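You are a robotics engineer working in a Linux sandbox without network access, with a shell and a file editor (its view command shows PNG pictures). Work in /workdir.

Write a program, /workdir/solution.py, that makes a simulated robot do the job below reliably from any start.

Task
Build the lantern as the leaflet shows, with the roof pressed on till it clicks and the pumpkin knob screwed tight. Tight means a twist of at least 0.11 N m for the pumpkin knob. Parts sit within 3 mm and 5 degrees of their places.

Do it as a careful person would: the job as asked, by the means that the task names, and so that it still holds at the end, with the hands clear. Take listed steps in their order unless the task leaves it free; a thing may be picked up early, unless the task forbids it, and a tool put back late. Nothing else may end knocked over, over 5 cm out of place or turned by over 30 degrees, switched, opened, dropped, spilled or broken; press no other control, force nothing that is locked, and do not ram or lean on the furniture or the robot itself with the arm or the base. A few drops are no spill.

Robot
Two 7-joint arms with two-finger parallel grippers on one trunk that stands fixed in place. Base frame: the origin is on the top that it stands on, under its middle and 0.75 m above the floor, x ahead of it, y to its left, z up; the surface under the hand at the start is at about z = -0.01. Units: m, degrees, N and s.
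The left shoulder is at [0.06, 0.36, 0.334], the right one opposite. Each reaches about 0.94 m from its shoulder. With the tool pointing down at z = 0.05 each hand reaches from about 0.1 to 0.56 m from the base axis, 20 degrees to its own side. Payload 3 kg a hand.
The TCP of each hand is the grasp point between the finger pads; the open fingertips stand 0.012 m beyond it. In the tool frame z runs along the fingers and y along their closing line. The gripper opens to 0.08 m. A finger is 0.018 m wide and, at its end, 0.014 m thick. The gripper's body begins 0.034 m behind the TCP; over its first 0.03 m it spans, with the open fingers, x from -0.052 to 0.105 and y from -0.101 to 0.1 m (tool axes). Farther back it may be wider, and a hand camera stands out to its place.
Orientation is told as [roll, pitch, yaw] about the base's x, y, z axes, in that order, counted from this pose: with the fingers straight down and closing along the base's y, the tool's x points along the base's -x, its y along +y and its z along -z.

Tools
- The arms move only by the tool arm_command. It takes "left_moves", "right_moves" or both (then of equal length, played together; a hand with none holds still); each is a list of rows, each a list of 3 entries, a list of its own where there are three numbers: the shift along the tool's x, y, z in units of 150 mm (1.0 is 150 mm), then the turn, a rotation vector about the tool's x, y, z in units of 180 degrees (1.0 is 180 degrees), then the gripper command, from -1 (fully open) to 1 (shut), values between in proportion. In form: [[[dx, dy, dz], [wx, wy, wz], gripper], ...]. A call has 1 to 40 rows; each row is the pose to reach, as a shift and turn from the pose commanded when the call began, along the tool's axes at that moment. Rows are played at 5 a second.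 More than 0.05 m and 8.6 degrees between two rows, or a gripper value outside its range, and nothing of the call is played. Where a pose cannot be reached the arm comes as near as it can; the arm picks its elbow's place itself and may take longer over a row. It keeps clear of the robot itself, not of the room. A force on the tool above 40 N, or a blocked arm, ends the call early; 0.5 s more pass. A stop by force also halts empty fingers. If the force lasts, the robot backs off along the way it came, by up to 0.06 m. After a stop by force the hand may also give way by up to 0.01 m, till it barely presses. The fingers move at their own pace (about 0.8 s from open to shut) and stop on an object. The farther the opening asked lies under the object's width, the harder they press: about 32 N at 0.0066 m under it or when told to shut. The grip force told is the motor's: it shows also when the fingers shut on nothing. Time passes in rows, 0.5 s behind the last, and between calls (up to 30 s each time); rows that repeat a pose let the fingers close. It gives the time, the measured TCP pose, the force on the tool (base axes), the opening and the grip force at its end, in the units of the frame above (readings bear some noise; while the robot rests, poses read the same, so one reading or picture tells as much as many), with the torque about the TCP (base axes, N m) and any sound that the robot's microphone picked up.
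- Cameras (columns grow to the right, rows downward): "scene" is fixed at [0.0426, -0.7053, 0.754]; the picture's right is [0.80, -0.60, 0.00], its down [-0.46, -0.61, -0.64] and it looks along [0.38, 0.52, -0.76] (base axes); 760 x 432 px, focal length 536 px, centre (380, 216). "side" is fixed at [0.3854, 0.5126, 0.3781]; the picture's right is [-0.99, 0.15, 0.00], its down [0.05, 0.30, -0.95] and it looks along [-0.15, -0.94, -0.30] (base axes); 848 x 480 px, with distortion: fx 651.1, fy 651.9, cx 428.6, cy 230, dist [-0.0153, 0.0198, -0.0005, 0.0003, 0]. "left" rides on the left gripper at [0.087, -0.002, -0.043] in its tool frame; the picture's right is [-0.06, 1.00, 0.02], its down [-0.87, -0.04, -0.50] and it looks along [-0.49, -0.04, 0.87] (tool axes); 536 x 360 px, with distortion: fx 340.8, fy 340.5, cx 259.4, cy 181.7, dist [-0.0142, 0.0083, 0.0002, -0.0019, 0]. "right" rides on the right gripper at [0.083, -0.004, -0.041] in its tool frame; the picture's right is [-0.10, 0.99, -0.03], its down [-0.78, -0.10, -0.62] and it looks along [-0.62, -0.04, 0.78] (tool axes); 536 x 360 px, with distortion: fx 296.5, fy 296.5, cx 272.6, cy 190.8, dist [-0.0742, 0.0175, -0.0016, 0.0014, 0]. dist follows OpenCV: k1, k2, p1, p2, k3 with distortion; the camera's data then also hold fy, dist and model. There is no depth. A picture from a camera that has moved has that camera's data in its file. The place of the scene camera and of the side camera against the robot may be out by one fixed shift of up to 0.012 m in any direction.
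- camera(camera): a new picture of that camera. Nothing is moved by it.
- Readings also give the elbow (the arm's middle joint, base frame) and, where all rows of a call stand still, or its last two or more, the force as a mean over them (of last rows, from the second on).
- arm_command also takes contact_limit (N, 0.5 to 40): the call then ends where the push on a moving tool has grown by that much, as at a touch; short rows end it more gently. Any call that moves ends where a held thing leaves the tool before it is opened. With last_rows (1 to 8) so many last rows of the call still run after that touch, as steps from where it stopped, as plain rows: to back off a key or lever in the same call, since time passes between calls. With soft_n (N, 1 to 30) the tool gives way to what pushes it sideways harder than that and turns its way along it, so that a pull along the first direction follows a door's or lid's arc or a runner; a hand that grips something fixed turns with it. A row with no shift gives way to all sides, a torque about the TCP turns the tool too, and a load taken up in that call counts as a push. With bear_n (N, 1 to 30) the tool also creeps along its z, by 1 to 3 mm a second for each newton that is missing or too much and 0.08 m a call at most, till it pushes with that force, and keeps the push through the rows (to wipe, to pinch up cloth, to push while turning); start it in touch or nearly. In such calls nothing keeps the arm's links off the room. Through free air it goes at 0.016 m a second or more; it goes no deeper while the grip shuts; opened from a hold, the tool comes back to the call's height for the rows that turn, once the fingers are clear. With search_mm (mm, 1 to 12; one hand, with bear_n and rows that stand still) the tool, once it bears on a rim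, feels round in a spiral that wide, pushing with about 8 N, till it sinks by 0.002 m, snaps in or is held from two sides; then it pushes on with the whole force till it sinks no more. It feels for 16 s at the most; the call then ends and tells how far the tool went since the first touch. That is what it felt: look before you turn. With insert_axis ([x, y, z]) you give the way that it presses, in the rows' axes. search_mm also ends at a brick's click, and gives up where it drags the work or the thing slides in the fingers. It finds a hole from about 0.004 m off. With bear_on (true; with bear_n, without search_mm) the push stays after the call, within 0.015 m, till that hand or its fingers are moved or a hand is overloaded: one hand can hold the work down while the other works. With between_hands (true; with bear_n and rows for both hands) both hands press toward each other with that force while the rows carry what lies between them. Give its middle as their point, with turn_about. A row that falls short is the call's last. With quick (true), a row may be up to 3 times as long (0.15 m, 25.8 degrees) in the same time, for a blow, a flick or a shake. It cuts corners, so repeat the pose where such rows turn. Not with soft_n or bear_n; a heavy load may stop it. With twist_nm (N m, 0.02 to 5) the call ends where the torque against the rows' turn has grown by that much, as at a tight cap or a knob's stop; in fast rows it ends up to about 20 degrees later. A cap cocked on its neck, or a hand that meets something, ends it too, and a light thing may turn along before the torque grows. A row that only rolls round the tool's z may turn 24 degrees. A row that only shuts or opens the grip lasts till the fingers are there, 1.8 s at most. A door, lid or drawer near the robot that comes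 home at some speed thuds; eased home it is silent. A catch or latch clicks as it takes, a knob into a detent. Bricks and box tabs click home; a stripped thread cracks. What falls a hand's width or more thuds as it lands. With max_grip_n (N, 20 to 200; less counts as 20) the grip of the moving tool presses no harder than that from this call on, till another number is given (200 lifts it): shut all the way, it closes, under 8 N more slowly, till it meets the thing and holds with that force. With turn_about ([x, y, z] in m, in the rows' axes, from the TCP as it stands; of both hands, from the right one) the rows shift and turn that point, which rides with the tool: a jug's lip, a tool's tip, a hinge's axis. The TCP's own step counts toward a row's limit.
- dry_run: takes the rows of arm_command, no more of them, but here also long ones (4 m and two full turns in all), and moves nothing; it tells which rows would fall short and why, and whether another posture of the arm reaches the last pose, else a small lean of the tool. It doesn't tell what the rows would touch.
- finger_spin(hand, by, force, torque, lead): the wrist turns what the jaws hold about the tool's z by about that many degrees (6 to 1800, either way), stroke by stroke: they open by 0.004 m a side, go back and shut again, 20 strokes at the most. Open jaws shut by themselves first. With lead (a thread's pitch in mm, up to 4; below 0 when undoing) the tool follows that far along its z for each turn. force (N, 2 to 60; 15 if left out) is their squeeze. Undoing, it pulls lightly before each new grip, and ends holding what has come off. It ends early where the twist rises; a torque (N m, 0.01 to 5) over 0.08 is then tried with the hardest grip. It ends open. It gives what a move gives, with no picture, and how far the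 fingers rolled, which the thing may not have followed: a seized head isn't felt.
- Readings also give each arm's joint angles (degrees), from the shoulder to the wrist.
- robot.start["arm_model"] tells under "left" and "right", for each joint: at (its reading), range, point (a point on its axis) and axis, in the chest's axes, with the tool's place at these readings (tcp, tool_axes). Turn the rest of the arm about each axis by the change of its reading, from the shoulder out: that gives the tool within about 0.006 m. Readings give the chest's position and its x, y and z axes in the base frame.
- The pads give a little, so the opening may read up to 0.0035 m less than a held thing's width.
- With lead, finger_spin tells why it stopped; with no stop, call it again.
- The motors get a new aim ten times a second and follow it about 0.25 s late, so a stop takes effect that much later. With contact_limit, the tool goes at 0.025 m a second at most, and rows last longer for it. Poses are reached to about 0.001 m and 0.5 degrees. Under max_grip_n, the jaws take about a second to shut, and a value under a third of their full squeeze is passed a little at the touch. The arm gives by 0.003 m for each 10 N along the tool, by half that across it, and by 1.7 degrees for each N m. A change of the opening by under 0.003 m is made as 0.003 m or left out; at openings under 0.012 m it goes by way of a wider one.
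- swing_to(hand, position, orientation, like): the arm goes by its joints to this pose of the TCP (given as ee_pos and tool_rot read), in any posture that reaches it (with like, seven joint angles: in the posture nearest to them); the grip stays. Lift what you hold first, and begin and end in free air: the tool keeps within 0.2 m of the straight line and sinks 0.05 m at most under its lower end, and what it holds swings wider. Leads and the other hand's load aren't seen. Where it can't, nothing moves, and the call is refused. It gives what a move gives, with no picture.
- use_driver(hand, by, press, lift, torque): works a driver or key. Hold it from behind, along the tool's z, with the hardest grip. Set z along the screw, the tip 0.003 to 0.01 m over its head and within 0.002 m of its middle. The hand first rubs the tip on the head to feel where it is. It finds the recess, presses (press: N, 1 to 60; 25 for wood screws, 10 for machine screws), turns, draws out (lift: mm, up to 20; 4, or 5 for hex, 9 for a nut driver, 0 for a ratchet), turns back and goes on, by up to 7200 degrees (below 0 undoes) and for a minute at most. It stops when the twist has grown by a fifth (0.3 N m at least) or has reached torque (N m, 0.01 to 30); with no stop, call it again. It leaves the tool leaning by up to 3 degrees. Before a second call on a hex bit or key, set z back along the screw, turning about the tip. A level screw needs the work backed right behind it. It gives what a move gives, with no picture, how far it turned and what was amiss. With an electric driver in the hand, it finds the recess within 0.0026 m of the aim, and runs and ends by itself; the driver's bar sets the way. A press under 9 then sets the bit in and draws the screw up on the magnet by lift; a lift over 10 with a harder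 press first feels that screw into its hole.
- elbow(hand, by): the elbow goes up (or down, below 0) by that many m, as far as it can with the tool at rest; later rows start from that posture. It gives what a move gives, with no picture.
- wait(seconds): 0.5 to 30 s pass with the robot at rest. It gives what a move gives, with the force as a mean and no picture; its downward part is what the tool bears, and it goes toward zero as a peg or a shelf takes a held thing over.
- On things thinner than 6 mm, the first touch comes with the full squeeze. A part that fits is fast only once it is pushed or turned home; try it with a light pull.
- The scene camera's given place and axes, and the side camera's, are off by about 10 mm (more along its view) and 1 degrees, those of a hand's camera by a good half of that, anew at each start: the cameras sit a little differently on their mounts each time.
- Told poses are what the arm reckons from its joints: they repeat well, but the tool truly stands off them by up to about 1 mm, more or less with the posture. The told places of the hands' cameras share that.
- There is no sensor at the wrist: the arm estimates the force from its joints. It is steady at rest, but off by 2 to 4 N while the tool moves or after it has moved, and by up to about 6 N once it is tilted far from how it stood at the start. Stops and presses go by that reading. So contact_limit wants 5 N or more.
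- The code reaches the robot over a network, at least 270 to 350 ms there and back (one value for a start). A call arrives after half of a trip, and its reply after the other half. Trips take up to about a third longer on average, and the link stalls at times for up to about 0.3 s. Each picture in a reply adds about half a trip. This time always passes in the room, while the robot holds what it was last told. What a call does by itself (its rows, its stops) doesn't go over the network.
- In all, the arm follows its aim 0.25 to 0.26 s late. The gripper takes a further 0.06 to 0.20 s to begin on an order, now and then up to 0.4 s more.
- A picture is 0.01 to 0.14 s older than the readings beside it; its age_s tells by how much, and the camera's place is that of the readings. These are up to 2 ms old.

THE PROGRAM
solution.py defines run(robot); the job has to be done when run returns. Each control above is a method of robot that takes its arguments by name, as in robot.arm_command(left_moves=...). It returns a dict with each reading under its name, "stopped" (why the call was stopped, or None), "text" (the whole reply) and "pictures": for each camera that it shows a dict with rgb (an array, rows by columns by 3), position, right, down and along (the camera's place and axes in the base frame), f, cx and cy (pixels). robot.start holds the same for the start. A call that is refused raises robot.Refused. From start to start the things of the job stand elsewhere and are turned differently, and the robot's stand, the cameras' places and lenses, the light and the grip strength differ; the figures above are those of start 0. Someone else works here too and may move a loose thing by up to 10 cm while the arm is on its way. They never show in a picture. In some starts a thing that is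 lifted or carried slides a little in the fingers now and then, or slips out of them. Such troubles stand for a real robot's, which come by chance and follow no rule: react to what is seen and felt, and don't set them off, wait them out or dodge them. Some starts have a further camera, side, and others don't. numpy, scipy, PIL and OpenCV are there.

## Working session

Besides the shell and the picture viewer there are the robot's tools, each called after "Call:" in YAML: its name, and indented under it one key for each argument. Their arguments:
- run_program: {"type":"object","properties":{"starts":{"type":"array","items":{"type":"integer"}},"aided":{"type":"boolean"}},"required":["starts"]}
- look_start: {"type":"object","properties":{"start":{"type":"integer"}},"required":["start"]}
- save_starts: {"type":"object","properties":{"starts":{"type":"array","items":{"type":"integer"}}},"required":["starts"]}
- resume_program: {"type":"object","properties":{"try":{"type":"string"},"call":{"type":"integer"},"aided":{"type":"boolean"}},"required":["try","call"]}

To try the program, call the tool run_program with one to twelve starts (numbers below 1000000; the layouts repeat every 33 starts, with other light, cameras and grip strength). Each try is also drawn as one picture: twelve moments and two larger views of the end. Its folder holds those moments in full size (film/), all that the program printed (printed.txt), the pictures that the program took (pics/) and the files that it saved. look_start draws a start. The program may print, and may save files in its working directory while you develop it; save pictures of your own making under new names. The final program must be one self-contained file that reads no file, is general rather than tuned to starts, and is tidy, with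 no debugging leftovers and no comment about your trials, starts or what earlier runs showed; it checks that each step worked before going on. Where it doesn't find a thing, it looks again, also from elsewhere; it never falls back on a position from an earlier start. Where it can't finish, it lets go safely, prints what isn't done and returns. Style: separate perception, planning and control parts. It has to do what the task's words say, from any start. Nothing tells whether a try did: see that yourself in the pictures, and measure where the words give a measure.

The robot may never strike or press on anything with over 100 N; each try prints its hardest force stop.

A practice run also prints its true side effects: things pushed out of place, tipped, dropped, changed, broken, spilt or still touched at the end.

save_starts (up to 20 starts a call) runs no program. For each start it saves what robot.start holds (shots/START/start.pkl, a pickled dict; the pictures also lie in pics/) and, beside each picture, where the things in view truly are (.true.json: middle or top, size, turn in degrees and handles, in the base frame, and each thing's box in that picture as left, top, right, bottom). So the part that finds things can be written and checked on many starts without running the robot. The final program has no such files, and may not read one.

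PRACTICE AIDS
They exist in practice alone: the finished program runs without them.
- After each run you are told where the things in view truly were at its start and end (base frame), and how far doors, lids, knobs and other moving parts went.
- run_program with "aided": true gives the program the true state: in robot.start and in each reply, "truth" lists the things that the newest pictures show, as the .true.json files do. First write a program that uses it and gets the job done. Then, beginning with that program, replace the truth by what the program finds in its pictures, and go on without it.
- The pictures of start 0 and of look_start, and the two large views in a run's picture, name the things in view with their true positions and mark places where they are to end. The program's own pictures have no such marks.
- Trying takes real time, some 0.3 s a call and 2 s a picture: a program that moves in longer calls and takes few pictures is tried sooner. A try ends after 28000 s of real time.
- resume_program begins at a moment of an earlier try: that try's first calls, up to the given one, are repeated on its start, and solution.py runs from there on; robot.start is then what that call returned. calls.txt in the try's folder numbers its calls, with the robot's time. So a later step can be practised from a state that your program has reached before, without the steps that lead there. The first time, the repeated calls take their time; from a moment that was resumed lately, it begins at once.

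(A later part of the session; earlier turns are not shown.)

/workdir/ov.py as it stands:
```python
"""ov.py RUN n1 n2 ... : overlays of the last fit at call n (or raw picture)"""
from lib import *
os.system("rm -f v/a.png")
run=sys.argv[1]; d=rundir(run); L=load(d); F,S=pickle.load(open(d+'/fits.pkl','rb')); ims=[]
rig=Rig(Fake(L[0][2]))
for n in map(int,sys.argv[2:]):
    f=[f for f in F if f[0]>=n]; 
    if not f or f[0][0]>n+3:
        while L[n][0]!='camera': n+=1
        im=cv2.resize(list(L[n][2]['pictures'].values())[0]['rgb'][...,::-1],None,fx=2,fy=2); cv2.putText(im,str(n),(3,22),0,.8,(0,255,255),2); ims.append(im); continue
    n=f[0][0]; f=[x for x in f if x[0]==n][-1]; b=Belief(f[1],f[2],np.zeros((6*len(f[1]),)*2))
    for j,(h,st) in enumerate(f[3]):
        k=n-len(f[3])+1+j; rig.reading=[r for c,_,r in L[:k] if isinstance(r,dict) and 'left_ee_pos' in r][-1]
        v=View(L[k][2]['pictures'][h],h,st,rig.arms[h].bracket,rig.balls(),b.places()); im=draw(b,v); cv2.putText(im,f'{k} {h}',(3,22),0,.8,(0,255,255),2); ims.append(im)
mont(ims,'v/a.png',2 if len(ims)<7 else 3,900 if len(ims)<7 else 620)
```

```bash
cd /workdir && ./dg | cut -c1-420
```

```text
start134 [candle@2] !the candle was not where it had been@70 [yellow@121] [purple@162] [green@214] [orange@271] [roof@318] ~'snap'}@376 [knob@382] The lantern is built.@708
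start135 [candle@2] [yellow@106] [purple@159] [green@210] ref@245 [orange@292] [roof@350] ~'snap'}@407 [knob@413] The lantern is built.@701
start136 [candle@2] [yellow@107] [purple@167] [green@226] [orange@268] [roof@325] ref@346 ~'snap'}@422 [knob@428] The lantern is built.@751
start139 [candle@2] [yellow@109] [purple@166] [green@222] [orange@274] !the orange pane was not where it had been@278 !the orange pane was not where it had been@290 !the orange pane was not where it had been@319 [roof@400] !the frame was not where it had been@452 ~'snap'}@548 [knob@554] The lantern is built.@863
start140 [candle@2] [yellow@119] [purple@160] [green@217] [orange@279] [roof@321] ~'snap'}@381 [knob@387] ref@410 The lantern is built.@698
start143 [candle@2] [yellow@120] [purple@168] [green@222] [orange@262] ref@279 [roof@312] ~'snap'}@376 [knob@382] The lantern is built.@693
start145 [candle@2] !the left arm finds no way@70 !the candle was not where it had been@100 [yellow@149] [purple@195] [green@257] [orange@325] [roof@378] ref@398 ~'snap'}@438 [knob@444] The lantern is built.@797
start148 [candle@2] !the left hand did not get hold of the candle@76 ref@96 [yellow@158] [purple@218] <the held thing left the tool@229> SLIP purple pane [291.  -5.  71.]@231 !the purple pane slipped out of the fingers@232 [green@292] [orange@349] [roof@430] ~'snap'}@504 [knob@510] !neither hand has room to get the knob to its seat@510 !neither hand has room to get the knob to its seat@510 !the right hand did not get
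start152 [candle@2] [yellow@107] [purple@168] <the held thing left the tool@179> SLIP purple pane [206. -59.  37.]@181 !the purple pane slipped out of the fingers@182 [green@255] [orange@306] [roof@385] ~'snap'}@507 [knob@513] !neither hand has room to get the knob to its seat@513 ref@563 The lantern is built.@853
start175 [candle@2] !neither hand has room to get the candle to its seat@66 !neither hand has room to get the candle to its seat@66 [yellow@169] <the held thing left the tool@220> SLIP yellow pane [ 317. -182.   19.]@222 !the yellow pane slipped out of the fingers@223 [purple@248] <the held thing left the tool@259> SLIP purple pane [389. -35.  44.]@261 !the purple pane slipped out of the fingers@262 [green@327] [oran
start181 [candle@2] <the held thing left the tool@100> SLIP candle [390. -10.  83.]@102 !the candle slipped out of the fingers@103 !the candle was not where it had been@194 !the candle was not where it had been@200 !the candle was not where it had been@206 !the candle was not where it had been@212 !the candle was not where it had been@218 !the candle was not where it had been@224 !the candle was not where it had been
start214 [candle@2] [yellow@146] [purple@195] [green@256] [orange@293] !the orange pane was not where it had been@315 [roof@376] ~'snap'}@458 [knob@464] !neither hand has room to get the knob to its seat@464 !neither hand has room to get the knob to its seat@464 !the knob was not where it had been@479 The lantern is built.@828
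```

```bash
cd /workdir && ./dg | grep "start148\|start181\|start175" | cut -c400-1800; ./seg 42_181 186 262 'camera|sw [LR]|dry_run' | cut -c1-210 | head -60
```

```text
ight hand did not get hold of the knob@521 !neither hand has room to get the knob to its seat@574 !neither hand has room to get the knob to its seat@574 !neither hand has room to get the knob to its seat@610 !neither hand has room to get the knob to its seat@610 !neither hand has room to get the knob to its seat@645 !neither hand has room to get the knob to its seat@645 ref@650 !the right arm finds no way@675 !the right arm cannot go on from this posture@685 !the right hand did not get hold of the knob@733 The lantern is built.@1093
262 [green@327] [orange@389] [roof@443] ~'snap'}@499 [knob@505] The lantern is built.@850
not where it had been@230 !the candle was not where it had been@236 !the candle was not where it had been@242 !the candle was not where it had been@248 !the candle was not where it had been@254 !the candle was not where it had been@260 !the candle was not where it had been@266 !the candle was not where it had been@272 !the candle was not where it had been@278 !the candle was not where it had been@284 !the candle was not where it had been@290 !the candle was not where it had been@296 !the candle was not where it had been@302 !the candle was not where it had been@308 !the candle was not where it had been@314 !the candle was not where it had been@320 !the candle was not where it had been@326 !the candle was not where it had been@332 !the candle was not where it had been@338 !the candle was not where it had been@344 !the candle was not where it had been@350 !the candle was not where it had been@356 ref@357 [yellow@404] [purple@465] [green@523] [orange@572] !the orange pane was not where it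 had been@596 [roof@657] ref@704 ~'snap'}@731 [knob@737] !neither hand has room to get the knob to its seat@737 !neither hand has room to get the knob to its seat@737 !neither hand has room to get the knob to its seat@775 !neither hand has room to get the knob to its seat@775 <the held thing left the tool@829> SLIP knob [ 247. -422.   78.]@831 !the knob slipped out of the fingers@832 The lantern is
#186 sw R [0.3996 -0.1486 0.3598] [90.2 -60.1 -0.1] q [ 18 -22 -16 159 88 84 -109] dq 0 F [-4.4 0.0 -1.6] -0.38 g 0.0374 37.2
update *candle=73/93~5
#189 go L [0.42 0.2027 0.2591] [44.3 48.5 126.1] q [ 10 -8 -10 148 58 77 71] F [0.4 -1.4 -0.4] -0.28 g 0.0507 0.1
#190 sw L [0.4078 0.2141 0.1195] [21.3 23.1 79.6] q [-17 7 31 146 25 51 70] dq 3 F [1.8 -1.2 -0.2] -0.2 g 0.0507 0.2
#191 sw L [0.4549 0.0848 0.1583] [-12.9 13.7 33.1] q [-47 21 76 145 -6 25 66] dq 3 F [0.6 -0.2 -0.7] -0.1 g 0.0507 0.0
#192 sw L [0.4002 -0.0239 0.3603] [-89.8 15.2 0.1] q [-56 86 90 156 -16 -11 33] dq 14 F [1.7 -3.0 0.2] -0.43 g 0.0507 0.1
update roof=19/19~0 *candle=15/89~2
update roof=19/19~0 *candle=12/85~10
update roof=19/19~0 *candle=14/92~3
update roof=19/19~0 *candle=2/91~12
update roof=19/19~0 *candle=3/97~7
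Setback: the candle was not where it had been
STEP candle at 194 cpu 151
PLAN handover [('right' 'candle' 2.2 38 [-1.0 -0.0 6.0] [0.0 -0.0 1.0] [18 -22 -17 -159 88 96 -108]) ('left' 'candle' 2.2 38 [0.0 0.0 46.0] [0.0 0.0 -1.0] [37 82 -87 -146 22 200 -41])]
update *candle=69/93~5
#197 go L [0.4 -0.0242 0.3599] [-89.8 15.3 0.0] q [-56 86 90 156 -16 -11 33] F [1.6 -3.0 0.2] -0.43 g 0.0507 0.1
#198 sw L [0.3999 -0.0242 0.3598] [-90.3 15.4 -0.1] q [-56 87 90 156 -16 -11 33] dq 10 F [1.0 -2.1 -0.2] -0.3 g 0.0507 0.0
update roof=17/17~0 *candle=14/90~3
update roof=17/17~0 *candle=11/80~11
update roof=17/17~0 *candle=13/93~3
update roof=17/17~0 *candle=1/90~14
update roof=17/17~0 *candle=6/97~10
Setback: the candle was not where it had been
STEP candle at 200 cpu 153
PLAN handover [('right' 'candle' 2.2 38 [-1.0 -0.0 6.0] [0.0 -0.0 1.0] [18 -22 -17 -159 88 96 -108]) ('left' 'candle' 2.2 38 [0.0 0.0 46.0] [0.0 0.0 -1.0] [37 82 -87 -146 22 200 -41])]
update *candle=70/93~4
#203 go L [0.4 -0.0242 0.3598] [-90.3 15.4 -0.1] q [-56 87 90 156 -16 -11 33] F [1.0 -2.1 -0.1] -0.3 g 0.0507 0.0
#204 sw L [0.3999 -0.0242 0.3598] [-90.3 15.4 -0.1] q [-56 87 90 156 -16 -11 33] dq 10 F [1.0 -2.2 -0.1] -0.29 g 0.0507 0.0
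update roof=17/17~0 *candle=11/90~4
update roof=17/17~0 *candle=10/84~10
update roof=17/17~0 *candle=11/90~7
update roof=17/17~0 *candle=6/95~10
update roof=17/17~0 *candle=8/100~7
Setback: the candle was not where it had been
STEP candle at 206 cpu 156
PLAN handover [('right' 'candle' 2.2 38 [-0.0 -0.0 6.0] [0.0 -0.0 1.0] [18 -22 -17 -159 88 96 -108]) ('left' 'candle' 2.2 38 [0.0 0.0 46.0] [0.0 0.0 -1.0] [37 82 -87 -146 22 200 -41])]
update *candle=66/93~6
#209 go L [0.3999 -0.0242 0.3598] [-90.3 15.4 -0.1] q [-56 87 90 156 -16 -11 33] F [0.9 -2.0 -0.2] -0.28 g 0.0507 0.0
#210 sw L [0.4 -0.0242 0.3598] [-90.3 15.4 -0.1] q [-56 87 90 156 -16 -11 33] dq 10 F [1.0 -2.0 -0.1] -0.29 g 0.0507 0.1
update roof=17/17~0 *candle=13/90~2
update roof=17/17~0 *candle=12/84~6
update roof=17/17~0 *candle=8/91~11
update roof=17/17~0 *candle=4/91~8
update roof=17/17~0 *candle=1/92~10
Setback: the candle was not where it had been
STEP candle at 212 cpu 158
PLAN handover [('right' 'candle' 2.2 38 [-1.0 -0.0 6.0] [0.0 -0.0 1.0] [18 -22 -17 -159 88 96 -108]) ('left' 'candle' 2.2 38 [0.0 0.0 46.0] [0.0 0.0 -1.0] [37 82 -87 -146 22 200 -41])]
update *candle=68/94~5
#215 go L [0.3999 -0.0242 0.3598] [-90.3 15.4 -0.1] q [-56 87 90 156 -16 -11 33] F [1.0 -2.1 -0.1] -0.29 g 0.0507 0.0
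#216 sw L [0.4001 -0.0245 0.3587] [-90.3 15.4 -0.1] q [-56 87 90 156 -16 -11 33] dq 9 F [1.1 -3.3 0.7] -0.38 g 0.0507 0.0
update roof=17/17~0 *candle=15/89~3
update roof=17/17~0 *candle=17/86~5
update roof=17/17~0 *candle=17/92~2
update roof=17/17~0 *candle=4/97~11
update roof=17/17~0 *candle=1/95~14
Setback: the candle was not where it had been
STEP candle at 218 cpu 160
PLAN handover [('right' 'candle' 2.2 38 [-0.0 -0.0 6.0] [0.0 -0.0 1.0] [18 -22 -17 -159 88 96 -108]) ('left' 'candle' 2.2 38 [0.0 0.0 46.0] [0.0 0.0 -1.0] [37 82 -87 -146 22 200 -41])]
update *candle=67/94~6
#221 go L [0.4 -0.0245 0.3588] [-90.3 15.4 -0.1] q [-56 87 90 156 -16 -11 33] F [1.0 -3.4 0.7] -0.35 g 0.0507 0.0
```

```bash
cd /workdir && python3 ov.py 42_181 186 194 200 224
```

```text
(no output)
```

View /workdir/v/a.png

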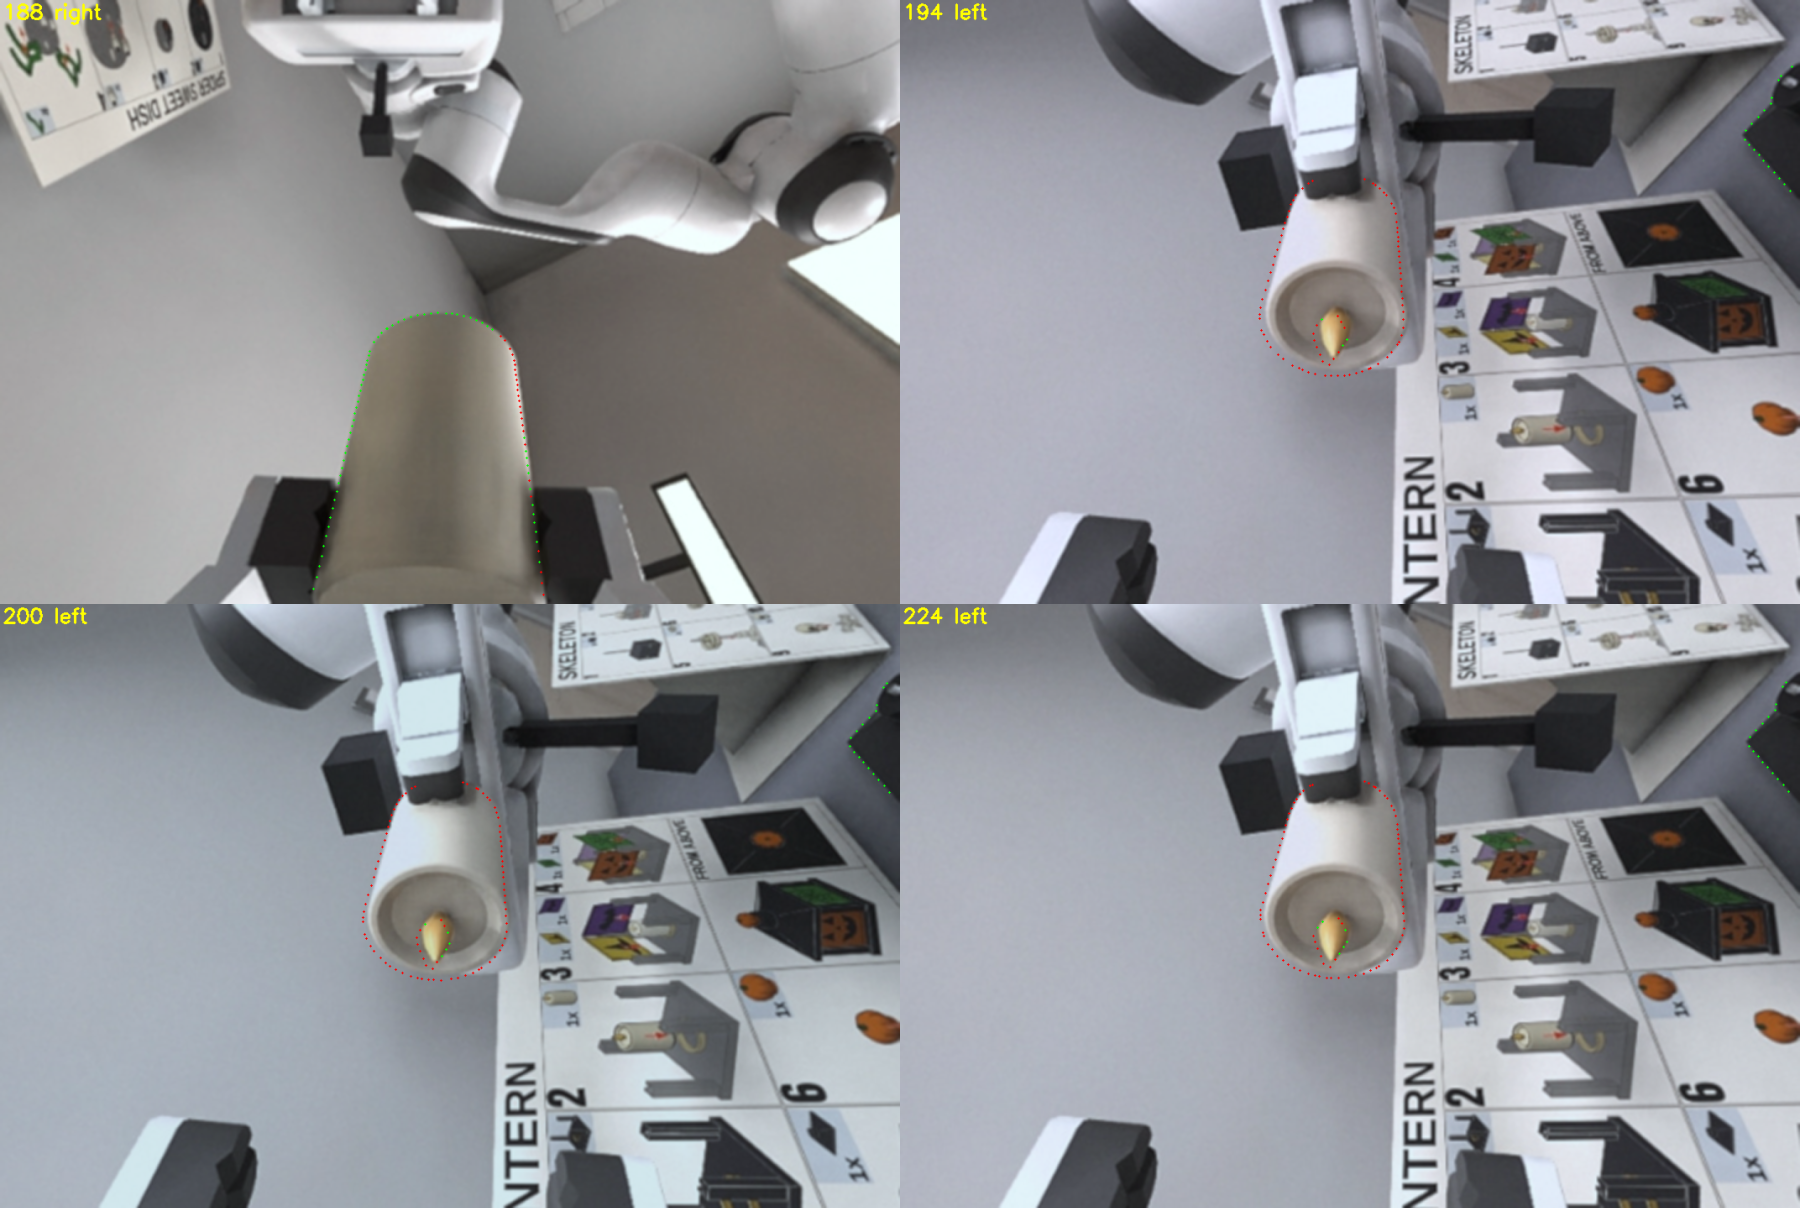

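```bash
cd /workdir && ./seg 42_148 60 78 'camera|dry_run' | cut -c1-260; echo; ./seg 42_148 510 523 'camera|dry_run' | cut -c1-260; echo; ./seg 42_148 720 735 'camera|dry_run' | cut -c1-260; echo; ./seg 42_139 274 330 'camera|dry_run|sw [LR]' | cut -c1-200
```

```text
#60 sw L [0.2613 -0.0003 0.4163] [1.8 10.5 -61.4] q [ 63 -20 -1 125 -2 85 1] dq 2 F [-0.8 1.1 0.2] -0.02 g 0.08 0.1
#63 sw L [0.1439 0.0544 0.3925] [1.6 29.2 -75.6] q [ 73 -23 2 132 -1 101 -1] dq 2 F [-0.3 -1.7 -1.8] 0.12 g 0.08 0.0
update
find frame [0.95 0.14 0.11 0.1 ]
find holder [0.62 0.04]
find roof [0.99 0.35 0.27 0.16]
find candle [0.91 0.36 0.25 0.2 ]
find knob [0.93 0.29 0.28 0.27]
update frame=900/940~6 holder=561/620~13 yellow=267/347~27 purple=231/354~4 green=260/326~4 orange=118/296~33 roof=577/581~4 candle=116/122~6 knob=80/80~0
STEP candle at 65 cpu 20
PLAN candle [('left' 'candle' 3.7 38 [0.0 0.0 46.0] [-0.0 -0.4 -0.9] [-79 37 0 -119 83 185 -73]) ('left' 'candle' 3.7 38 [0.0 0.0 46.0] [-0.0 -0.4 -0.9] [-79 37 0 -119 83 185 -73])]
#66 go L [0.144 0.0544 0.3924] [1.5 29.3 -75.5] q [ 73 -23 2 131 -1 101 -1] F [-0.6 -1.7 -1.8] 0.11 g 0.051 0.1
#67 sw L [0.2267 -0.1232 0.2559] [25.0 -3.5 -74.1] q [ 68 -1 10 133 -33 51 26] dq 1 F [-1.6 0.8 -0.4] 0.17 g 0.051 0.1
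#68 sw L [0.0703 -0.1949 0.1181] [-0.1 -25.2 -90.1] q [ 66 22 14 134 -65 0 53] dq 1 F [0.1 0.5 -1.1] 0.24 g 0.051 0.1
update frame=29/82~53 roof=42/43~1 *candle=100/105~4
#72 go L [0.0704 -0.2176 0.0684] [-0.1 -25.1 -90.1] q [ 78 32 1 125 -76 -4 66] F [0.7 -0.3 0.0] 0.18 g 0.051 0.2
update frame=10/24~12 roof=39/39~0 *candle=120/139~17
#75 go L [0.0703 -0.2288 0.0441] [-0.1 -25.1 -90.1] q [ 82 37 -4 120 -80 -7 71] F [-0.2 0.4 -1.7] 0.21 g 0.051 0.1 {'left hand out of reach approached as far as the arm can': "row 6 (row 6: the arm would meet the robot's body; sho
#76 go L [0.0706 -0.2036 0.0987] [-0.1 -25.1 -90.2] q [ 71 26 8 131 -70 -2 58] F [-1.0 0.4 0.1] -0.02 g 0.051 0.1
Setback: the left hand did not get hold of the candle
STEP candle at 76 cpu 40
#77 sw R [-0.0152 -0.7846 0.5388] [0.0 -4.8 -100.2] q [-98 -25 -2 115 -1 85 1] dq 2 F [1.1 -0.8 0.9] 0.21 g 0.08 0.0
#78 go L [0.0704 -0.2035 0.1389] [-0.1 -25.1 -90.2] q [ 58 20 23 135 -56 3 43] F [-2.2 0.3 -2.2] -0.06 g 0.051 0.1

update frame=42/57~15+52/84~32 knob=7/12~0+0/0~0 green=0/0~0+15/19~4 *roof=243/261~18+57/73~16
seated roof [[-0.13 -0.09 -0.27] [-0.07 -0.23 -0.24] [-0.17 -0.19 -0.41] [-0.03 -0.13 -0.1]]
STEP knob at 510 cpu 146
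PLAN knob [None None]
Setback: neither hand has room to get the knob to its seat
STEP knob at 510 cpu 215
PLAN knob [None None]
Setback: neither hand has room to get the knob to its seat
STEP knob at 510 cpu 275
PLAN shove [('right' 'knob' 7.5 0 [-6.0 -3.0 47.0] [-0.7 -0.3 -0.6] [-65 14 34 -172 -56 125 -123])]
#511 go R [0.2777 -0.4495 0.1898] [-7.1 -39.2 108.2] q [ -73 -26 34 164 38 78 -173] F [0.3 -1.1 4.2] 0.17 g 0.0 27.3
#512 sw L [0.4534 0.0671 0.4713] [6.4 -7.6 -57.8] q [ 30 -19 7 121 -1 69 -20] dq 0 F [-0.6 1.3 0.2] 0.11 g 0.0479 0.0
#513 sw L [0.4898 0.36 0.539] [0.0 -5.0 -0.1] q [ 0 -25 0 115 0 85 0] dq 0 F [-1.8 -1.5 0.5] 0.06 g 0.0479 0.1
#514 sw R [0.2612 -0.4331 0.1844] [10.3 -36.4 112.9] q [ -65 -26 37 163 24 78 -166] dq 4 F [-0.2 -1.3 3.5] 0.21 g 0.0 27.3
#515 sw R [0.2028 -0.3702 0.16] [27.0 -54.0 122.1] q [ -58 -12 45 164 14 84 -164] dq 0 F [0.3 -2.6 3.6] 0.08 g 0.0 27.3
#516 sw R [0.1969 -0.4542 0.0952] [42.6 -31.7 139.3] q [ -61 -1 50 169 -26 61 -140] dq 3 F [1.3 -1.7 1.8] 0.18 g 0.0 27.2
update *knob=37/46~3
#520 go R [0.1784 -0.4611 0.0794] [42.6 -31.7 139.3] q [ -63 3 47 171 -34 59 -136] F [0.4 -1.4 0.8] 0.06 g 0.0 27.4 {'stopped': "stopped in row 7 (right hand): the arm was blocked (arm near the robot's body); the commanded pose is
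#521 go R [0.2227 -0.4446 0.1171] [42.5 -31.7 139.3] q [ -57 -5 51 166 -19 66 -145] F [-0.6 -2.7 1.5] 0.14 g 0.0 27.5
Setback: the right hand did not get hold of the knob
STEP knob at 521 cpu 330
#522 sw R [0.1658 -0.4367 0.242] [57.4 38.8 55.9] q [-36 -20 15 162 -6 102 -56] dq 1 F [-0.4 -2.5 1.7] -0.07 g 0.0 27.1
#523 sw R [0.2176 -0.5261 0.2908] [20.9 40.4 18.7] q [-36 -27 3 152 -14 97 -41] dq 0 F [1.0 -1.2 2.0] 0.13 g 0.0 27.0

find knob [0.79 0.79 0.72 0.7 ]
STEP knob at 720 cpu 1066
PLAN knob [('right' 'knob' 4.7 30 [1.0 0.0 21.0] [-0.4 -0.1 -0.9] [-19 22 1 -163 -33 130 1]) ('right' 'knob' 4.7 30 [1.0 0.0 21.0] [-0.4 -0.1 -0.9] [-19 22 1 -163 -33 130 1])]
#721 go R [0.0671 -0.5444 0.2055] [43.6 41.5 -66.2] q [-99 -13 -5 159 14 90 -27] F [-0.9 -0.7 5.1] 0.23 g 0.0435 0.1
#722 sw R [0.2416 -0.6482 0.2793] [15.0 22.4 -32.2] q [-49 -16 -10 141 1 81 -24] dq 1 F [0.0 -0.3 3.1] 0.19 g 0.0435 0.1
#723 sw R [0.2256 -0.572 0.2071] [5.8 17.4 -13.9] q [-26 -31 -25 164 -18 64 -20] dq 0 F [0.3 -1.0 1.7] 0.3 g 0.0435 0.1
#724 sw R [0.263 -0.4335 0.2116] [-14.7 47.1 19.0] q [-20 -24 25 164 -19 79 -16] dq 1 F [0.0 -1.5 1.4] 0.13 g 0.0435 0.1
#725 sw R [0.248 -0.4449 0.0644] [2.9 53.6 15.5] q [-17 14 6 156 -22 64 -5] dq 1 F [0.7 -1.8 2.2] 0.08 g 0.0435 0.0
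update *knob=46/51~1
#729 go R [0.2058 -0.4534 0.0299] [2.6 57.4 15.2] q [-18 21 3 158 -27 59 -1] F [1.4 -1.0 1.9] 0.32 g 0.0435 0.2
update *knob=51/61~1
#732 go R [0.184 -0.4584 0.0145] [2.0 57.9 14.4] q [-18 24 1 160 -30 55 2] F [0.8 -1.0 2.9] 0.11 g 0.0435 0.1 {'stopped': "stopped in row 8 (right hand): the force on the tool changed by as much as was asked; the commanded pose no
#733 go R [0.2333 -0.4471 0.0457] [2.0 58.0 14.4] q [-16 20 5 155 -23 64 -2] F [0.4 -2.7 0.6] 0.14 g 0.0435 0.0
Setback: the right hand did not get hold of the knob
STEP knob at 733 cpu 1084
#734 go R [0.2333 -0.4479 0.1262] [2.0 57.9 14.4] q [-16 3 6 158 -19 76 -8] F [1.1 -2.3 2.0] 0.06 g 0.0435 0.1
#735 sw R [0.2068 -0.4287 0.2009] [-11.0 66.4 8.0] q [-11 -9 11 160 -18 94 -6] dq 3 F [0.8 -3.9 2.1] 0.2 g 0.0435 0.1

update frame=143/260~113+94/127~30 holder=8/9~1+18/22~1 roof=95/119~23+60/76~16 knob=20/21~1+23/24~1 candle=43/64~7+14/16~2 yellow=23/32~9+6/13~3 purple=47/48~0+14/19~5 *green=31/43~12+31/34~1
seated green pane [[-0.07 -0.19 0.3] [-0.06 0.02 -0.03] [-0.06 -0.08 0.14] [-0.07 -0.08 0.13]]
STEP orange pane at 274 cpu 55
PLAN orange pane [('left' 'orange' 1.8 3 [0.0 0.0 65.0] [0.0 0.0 -1.0] [-54 18 0 -144 0 162 185]) None]
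#275 go L [0.3227 -0.3185 0.1356] [0.2 -10.8 176.5] q [ 59 48 11 75 2 62 -118] F [0.5 0.8 -1.9] -0.16 g 0.026 0.0
#276 sw L [0.3303 -0.0146 0.1462] [-0.2 0.2 120.5] q [ 51 5 3 145 -1 30 -185] dq 3 F [-0.1 2.1 -0.9] 0.0 g 0.026 0.1
update holder=130/135~2 *orange=21/77~41
update holder=128/133~2 *orange=29/76~31
Setback: the orange pane was not where it had been
STEP orange pane at 278 cpu 58
#279 sw R [0.4911 -0.3593 0.5396] [0.1 -4.8 -0.1] q [ -2 -25 1 115 1 85 0] dq 2 F [-0.8 0.0 -0.6] -0.13 g 0.08 0.1
#280 sw L [0.2898 -0.065 0.302] [-1.3 17.0 136.8] q [ 63 -15 0 145 -12 35 -151] dq 0 F [0.7 0.0 0.0] 0.03 g 0.026 0.0
#283 sw R [0.4912 -0.3595 0.5395] [0.1 -4.8 -0.1] q [ -2 -25 1 115 1 85 0] dq 2 F [-0.8 0.1 -0.6] -0.13 g 0.08 0.1
#284 sw L [0.2895 0.0553 0.2827] [-0.6 -0.2 -103.1] q [ 52 -26 1 152 1 54 -51] dq 2 F [0.6 0.1 -0.4] 0.01 g 0.026 0.0
find holder [0.7 0.7 0.7 0.7]
STEP orange pane at 286 cpu 59
PLAN orange pane [('left' 'orange' 1.8 3 [0.0 0.0 65.0] [0.0 0.0 -1.0] [-54 18 0 -144 0 162 186]) None]
#287 go L [0.2894 0.0552 0.2827] [-0.6 -0.1 -103.2] q [ 52 -26 1 152 1 54 -51] F [0.6 0.1 -0.3] 0.01 g 0.026 0.1
#288 sw L [0.3302 -0.0139 0.1457] [0.0 0.2 119.3] q [ 55 5 0 145 0 30 -187] dq 1 F [-0.6 0.5 -0.6] 0.07 g 0.026 0.0
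update *orange=24/78~31 holder=126/133~2
update *orange=26/78~42 holder=126/132~2
Setback: the orange pane was not where it had been
STEP orange pane at 290 cpu 62
#291 sw R [0.4912 -0.3594 0.5395] [0.1 -4.8 -0.1] q [ -2 -25 1 115 1 85 0] dq 2 F [-0.9 0.1 -0.6] -0.12 g 0.08 0.1
#292 sw L [0.3537 -0.0221 0.3319] [-1.5 16.7 157.0] q [ 51 -17 4 142 -13 43 -140] dq 2 F [0.4 0.7 -1.4] -0.07 g 0.026 0.1
#295 sw R [0.4912 -0.3595 0.5395] [0.1 -4.8 -0.1] q [ -2 -25 1 115 1 85 0] dq 2 F [-0.9 0.1 -0.6] -0.12 g 0.08 0.0
#296 sw L [0.3115 0.0905 0.3126] [-0.6 0.0 -82.7] q [ 46 -30 1 152 1 59 -37] dq 1 F [0.5 0.8 -0.2] -0.18 g 0.026 0.1
find orange pane [0.43 0.01 0. 0. ]
#299 sw L [0.4913 0.3609 0.5392] [-0.1 -5.1 0.0] q [ 0 -25 0 115 0 85 0] dq 0 F [1.5 0.8 -1.4] 0.01 g 0.026 0.0
#300 sw R [0.2813 -0.1092 0.3041] [1.6 2.8 58.6] q [ 48 -35 0 156 1 62 -11] dq 1 F [-0.8 0.5 -0.2] -0.27 g 0.08 0.0
find orange pane [0.6 0.6 0.46 0.43]
#303 sw R [0.3365 -0.0065 0.1857] [1.3 19.8 78.7] q [ 54 6 0 132 -8 61 -19] dq 1 F [-1.1 0.0 -0.2] -0.04 g 0.08 0.0
#306 sw R [0.3671 0.0426 0.1676] [30.1 15.8 151.3] q [ 60 22 -1 112 -15 76 -81] dq 3 F [-0.1 -0.7 0.0] 0.12 g 0.08 0.0
find orange pane [0.94 0.79 0.66 0.59]
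STEP orange pane at 308 cpu 66
PLAN orange pane [('left' 'orange' 1.8 3 [0.0 0.0 65.0] [0.0 0.0 -1.0] [-54 18 0 -144 0 162 186]) None]
#309 go L [0.4915 0.3601 0.5393] [0.0 -5.1 -0.2] q [ 0 -25 0 115 0 85 0] F [1.3 1.0 -1.4] -0.01 g 0.026 0.0
#310 sw R [0.3584 -0.0372 0.2809] [23.3 26.8 124.7] q [ 58 4 -4 120 -15 88 -60] dq 6 F [0.2 -0.4 0.3] -0.04 g 0.08 0.1
#311 sw R [0.4909 -0.3599 0.5395] [-0.1 -5.2 -0.1] q [ 0 -25 0 115 0 85 0] dq 0 F [-0.7 1.6 0.7] -0.29 g 0.08 0.1
#312 sw L [0.4249 0.1042 0.3149] [-10.4 -1.5 -106.5] q [ 26 -11 7 132 6 69 -76] dq 1 F [-0.4 0.0 0.3] -0.12 g 0.026 0.0
#313 sw L [0.3301 -0.0147 0.1446] [0.0 -0.1 120.2] q [ 50 5 4 145 -1 30 -185] dq 4 F [1.3 0.7 -0.8] -0.02 g 0.026 0.0
update holder=126/132~1 *orange=15/76~47
update holder=129/134~1 *orange=33/76~29
#317 go L [0.3302 -0.0133 0.09] [0.0 -0.1 120.3] q [ 50 13 4 145 -3 22 -184] F [0.4 0.9 -1.1] 0.13 g 0.026 0.0
update holder=101/106~2 *orange=26/91~35
update holder=100/105~1 *orange=36/91~43
Setback: the orange pane was not where it had been
STEP orange pane at 319 cpu 69
#320 go L [0.3295 -0.0131 0.1004] [0.0 -0.1 120.3] q [ 49 12 4 145 -2 24 -184] F [1.2 0.4 -0.8] 0.0 g 0.026 0.0
#321 sw L [0.3536 -0.0205 0.3321] [-1.5 16.8 157.0] q [ 52 -18 3 142 -14 43 -139] dq 1 F [1.3 -0.5 -0.1] -0.23 g 0.026 0.1
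#324 sw L [0.3112 0.0913 0.3122] [-0.8 -0.2 -83.1] q [ 46 -31 0 152 1 59 -37] dq 1 F [0.1 0.9 -0.9] -0.01 g 0.026 0.0
find orange pane [0.45 0. 0. 0. ]
#327 sw L [0.4912 0.3606 0.5389] [-0.1 -5.1 0.0] q [ 0 -25 0 115 0 85 0] dq 0 F [0.0 1.1 -1.2] -0.12 g 0.026 0.0
#328 sw R [0.2812 -0.108 0.3044] [1.6 2.6 58.7] q [ 48 -35 0 156 1 62 -11] dq 0 F [-1.3 1.2 -0.6] -0.2 g 0.08 0.1
find orange pane [0.6 0.59 0.51 0.46]
```

```bash
cd /workdir && python3 ov.py 42_139 278 290 308 319 452; ./seg 42_139 330 372 'camera|dry_run|sw [LR]' | cut -c1-200 | head -30;  ./seg 42_139 440 470 'camera|dry_run' | cut -c1-200 | head -24
```

```text
find orange pane [0.6 0.59 0.51 0.46]
#331 sw R [0.3363 -0.0075 0.1818] [1.4 19.6 78.6] q [ 54 6 0 133 -8 60 -19] dq 1 F [0.4 -1.1 0.0] -0.17 g 0.08 0.1
#334 sw R [0.3662 0.0429 0.1637] [29.9 16.0 151.3] q [ 60 23 -2 112 -15 76 -81] dq 3 F [-1.2 -0.4 0.0] 0.2 g 0.08 0.0
find orange pane [0.95 0.92 0.68 0.66]
STEP orange pane at 336 cpu 74
PLAN orange pane [('left' 'orange' 1.8 3 [0.0 0.0 65.0] [0.0 0.0 -1.0] [-54 18 0 -144 0 162 186]) None]
#337 go L [0.4912 0.3599 0.5389] [0.0 -5.1 -0.1] q [ 0 -25 0 115 0 85 0] F [0.6 0.5 -1.6] -0.06 g 0.026 0.1
#338 sw R [0.4547 -0.2428 0.371] [4.0 14.2 49.5] q [ 13 -16 5 128 -3 82 -31] dq 0 F [-0.1 0.4 -0.1] -0.22 g 0.08 0.1
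#339 sw R [0.4912 -0.36 0.5396] [0.1 -5.0 -0.2] q [ 1 -25 -1 115 0 85 0] dq 1 F [-0.1 0.7 0.8] -0.24 g 0.08 0.1
#340 sw L [0.4772 0.2239 0.4498] [-2.9 10.2 -47.6] q [ 12 -15 6 116 -1 89 -29] dq 1 F [0.6 1.6 -0.9] 0.05 g 0.026 0.0
#341 sw L [0.4374 0.1433 0.262] [-7.1 -1.4 -120.3] q [ 31 -10 -2 140 1 58 -92] dq 1 F [-0.2 0.6 -1.6] -0.01 g 0.026 0.1
#342 sw L [0.3296 -0.0142 0.1456] [0.0 0.2 120.0] q [ 44 5 10 145 -2 30 -185] dq 10 F [0.3 1.6 -0.8] -0.17 g 0.026 0.1
update holder=131/135~1 *orange=12/76~49
update holder=133/136~1 *orange=32/76~30
#346 go L [0.3301 -0.0138 0.0906] [0.0 0.1 120.6] q [ 44 13 9 145 -5 22 -181] F [1.4 0.4 -0.6] -0.06 g 0.026 0.1
update holder=102/108~2 *orange=22/90~40
update holder=102/108~2 *orange=37/92~42
#349 go L [0.3316 -0.0124 0.0593] [0.0 0.1 120.0] q [ 45 19 8 144 -8 18 -180] F [1.3 0.7 -0.5] 0.04 g 0.026 0.0
#350 go L [0.3316 -0.0124 0.0594] [0.0 0.1 120.0] q [ 45 19 8 144 -8 18 -180] F [2.4 0.8 -1.6] 0.02 g 0.003 36.0
#351 go L [0.3312 -0.0124 0.1444] [0.0 0.1 120.1] q [ 42 5 12 145 -2 30 -184] F [0.6 1.0 -1.8] -0.2 g 0.003 36.2
STEP orange pane at 351 cpu 77
#352 sw R [0.3536 -0.71 0.7397] [0.1 -22.6 -50.0] q [-48 -18 -2 83 -1 92 0] dq 2 F [-0.8 0.0 0.6] -0.05 g 0.08 0.1
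#353 sw R [-0.0116 -0.7645 0.9045] [0.5 -39.9 -100.4] q [-102 -10 1 50 1 100 0] dq 2 F [-1.5 0.3 -0.6] 0.07 g 0.08 0.2
#354 sw L [0.307 -0.2209 0.2023] [3.9 3.7 -127.7] q [ 68 22 0 109 -7 48 -55] dq 3 F [1.1 0.9 -1.0] 0.1 g 0.003 36.0
#355 sw L [0.2668 -0.2679 0.1799] [0.1 -0.1 -93.7] q [ 71 29 1 101 -1 50 -21] dq 1 F [1.3 2.7 -0.8] 0.05 g 0.003 36.2
#357 sw R [0.2357 -0.8713 0.4811] [4.3 12.7 -108.3] q [-84 2 9 94 10 93 34] dq 29 F [-1.4 -0.6 -0.2] -0.35 g 0.08 0.0
#358 sw R [0.3781 -0.704 0.276] [-25.9 36.5 -130.6] q [-85 13 29 113 18 92 62] dq 4 F [0.3 1.2 1.3] -0.37 g 0.08 0.0
#359 sw R [0.3162 -0.365 0.1168] [-79.3 37.2 -154.3] q [-95 43 54 148 13 76 86] dq 3 F [2.5 -0.9 0.3] -0.14 g 0.08 0.1
update *frame=207/257~47+190/240~42 roof=37/52~15+0/0~0 knob=16/19~3+0/0~0 candle=40/49~8+49/60~2 yellow=21/56~35+26/32~6 purple=32/34~2+50/76~26 green=20/20~0+30/31~1 holder=0/0~0+26/29~0 *orange=89/
misfit orange pane [[-0.84 -1.27 -27.35] [-0.93 -1.26 -27.37] [-0.89 -1.26 -27.37] [-0.89 -1.26 -27.35]]
#440 sw L [0.1217 -0.1829 0.1728] [4.5 -3.4 -120.0] q [ 23 23 60 130 -36 38 -11] dq 1 F [-0.2 0.6 -3.1] -0.06 g 0.035 36.0
#441 sw L [0.3167 -0.1849 0.2109] [11.8 5.8 -99.2] q [ 34 21 36 114 -33 52 -11] dq 0 F [-0.1 0.0 -4.7] -0.11 g 0.035 35.8
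#442 sw L [0.314 -0.2714 0.1725] [0.2 -0.1 -48.7] q [67 33 1 96 -1 51 20] dq 1 F [0.4 1.7 -2.4] -0.08 g 0.035 36.2
#444 sw R [0.4757 -0.6178 0.2051] [18.5 20.6 -26.9] q [-82 18 47 121 3 70 -5] dq 2 F [1.3 0.1 0.8] -0.07 g 0.08 0.0
#445 sw R [0.3323 -0.3802 0.1073] [82.8 40.1 14.1] q [-92 47 50 142 13 79 -15] dq 1 F [2.3 -0.7 1.7] -0.32 g 0.08 0.1
update *frame=35/51~16+103/232~126 candle=0/0~0+36/38~2 yellow=0/0~0+22/28~6 purple=0/0~0+21/23~1 green=0/0~0+41/44~3 holder=0/0~0+17/31~10 orange=0/0~0+26/29~3 *roof=174/209~26+124/145~12
update *frame=36/51~15+105/233~125 candle=0/0~0+36/38~2 yellow=0/0~0+22/28~6 purple=0/0~0+21/23~1 green=0/0~0+42/44~2 holder=0/0~0+23/31~5 orange=0/0~0+26/29~3 *roof=171/209~27+124/143~12
misfit roof [[-1.14 1.75 -37.2] [-1.17 1.3 -36.28] [-1.37 1.54 -37.04] [-0.93 1.51 -36.44]]
#449 go L [0.314 -0.2692 0.1355] [-0.6 0.3 -48.5] q [66 36 2 97 0 48 20] F [0.0 0.2 -2.2] 0.07 g 0.035 36.4
update *frame=0/54~54+48/123~75 holder=0/0~0+5/13~5 *roof=176/211~33+129/151~10
update *frame=10/34~24+50/122~72 holder=0/0~0+5/13~5 *roof=177/211~32+128/150~10
Setback: the frame was not where it had been
STEP roof at 452 cpu 106
#453 go L [0.315 -0.2692 0.236] [-0.6 0.3 -48.5] q [66 28 3 94 -1 58 20] F [0.4 0.3 -3.2] -0.24 g 0.035 36.0
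#454 sw L [0.5036 0.0686 0.5489] [-0.7 -11.7 -21.0] q [ 20 -12 12 103 1 77 11] dq 0 F [1.0 0.3 -1.8] -0.06 g 0.035 36.0
#455 sw L [0.4916 0.3606 0.5387] [-0.1 -4.9 -0.1] q [ 0 -25 0 115 0 85 0] dq 0 F [1.1 0.0 -2.9] -0.2 g 0.035 35.9
#456 sw R [0.3058 -0.3824 0.1553] [57.4 44.6 47.5] q [-44 16 32 140 2 93 -30] dq 1 F [1.2 -0.8 0.6] -0.4 g 0.08 0.1
#457 sw R [0.32 -0.3188 0.3225] [34.5 44.0 76.1] q [ 2 -14 16 138 -10 108 -45] dq 1 F [-0.1 -0.5 0.5] -0.14 g 0.08 0.1
#458 sw R [0.3917 -0.3212 0.4292] [15.7 26.5 65.9] q [ 11 -22 2 125 -10 105 -49] dq 0 F [-0.5 0.1 0.9] -0.11 g 0.08 0.0
#461 sw R [0.3669 -0.1484 0.2986] [17.5 62.2 71.6] q [ 35 13 7 112 -12 118 -18] dq 1 F [0.0 -1.1 -0.9] -0.1 g 0.08 0.0
#462 sw R [0.411 -0.1152 0.2641] [-1.0 66.6 56.9] q [ 44 25 -2 101 -15 119 -14] dq 1 F [0.1 -0.9 -1.0] -0.03 g 0.08 0.2
find frame [0.73 0.73 0.73 0.72]
STEP roof at 464 cpu 111
#465 sw R [0.4459 -0.0981 0.356] [8.7 29.5 57.5] q [ 38 5 -3 107 -2 99 -20] dq 1 F [0.1 0.0 -0.9] -0.1 g 0.08 0.1
```

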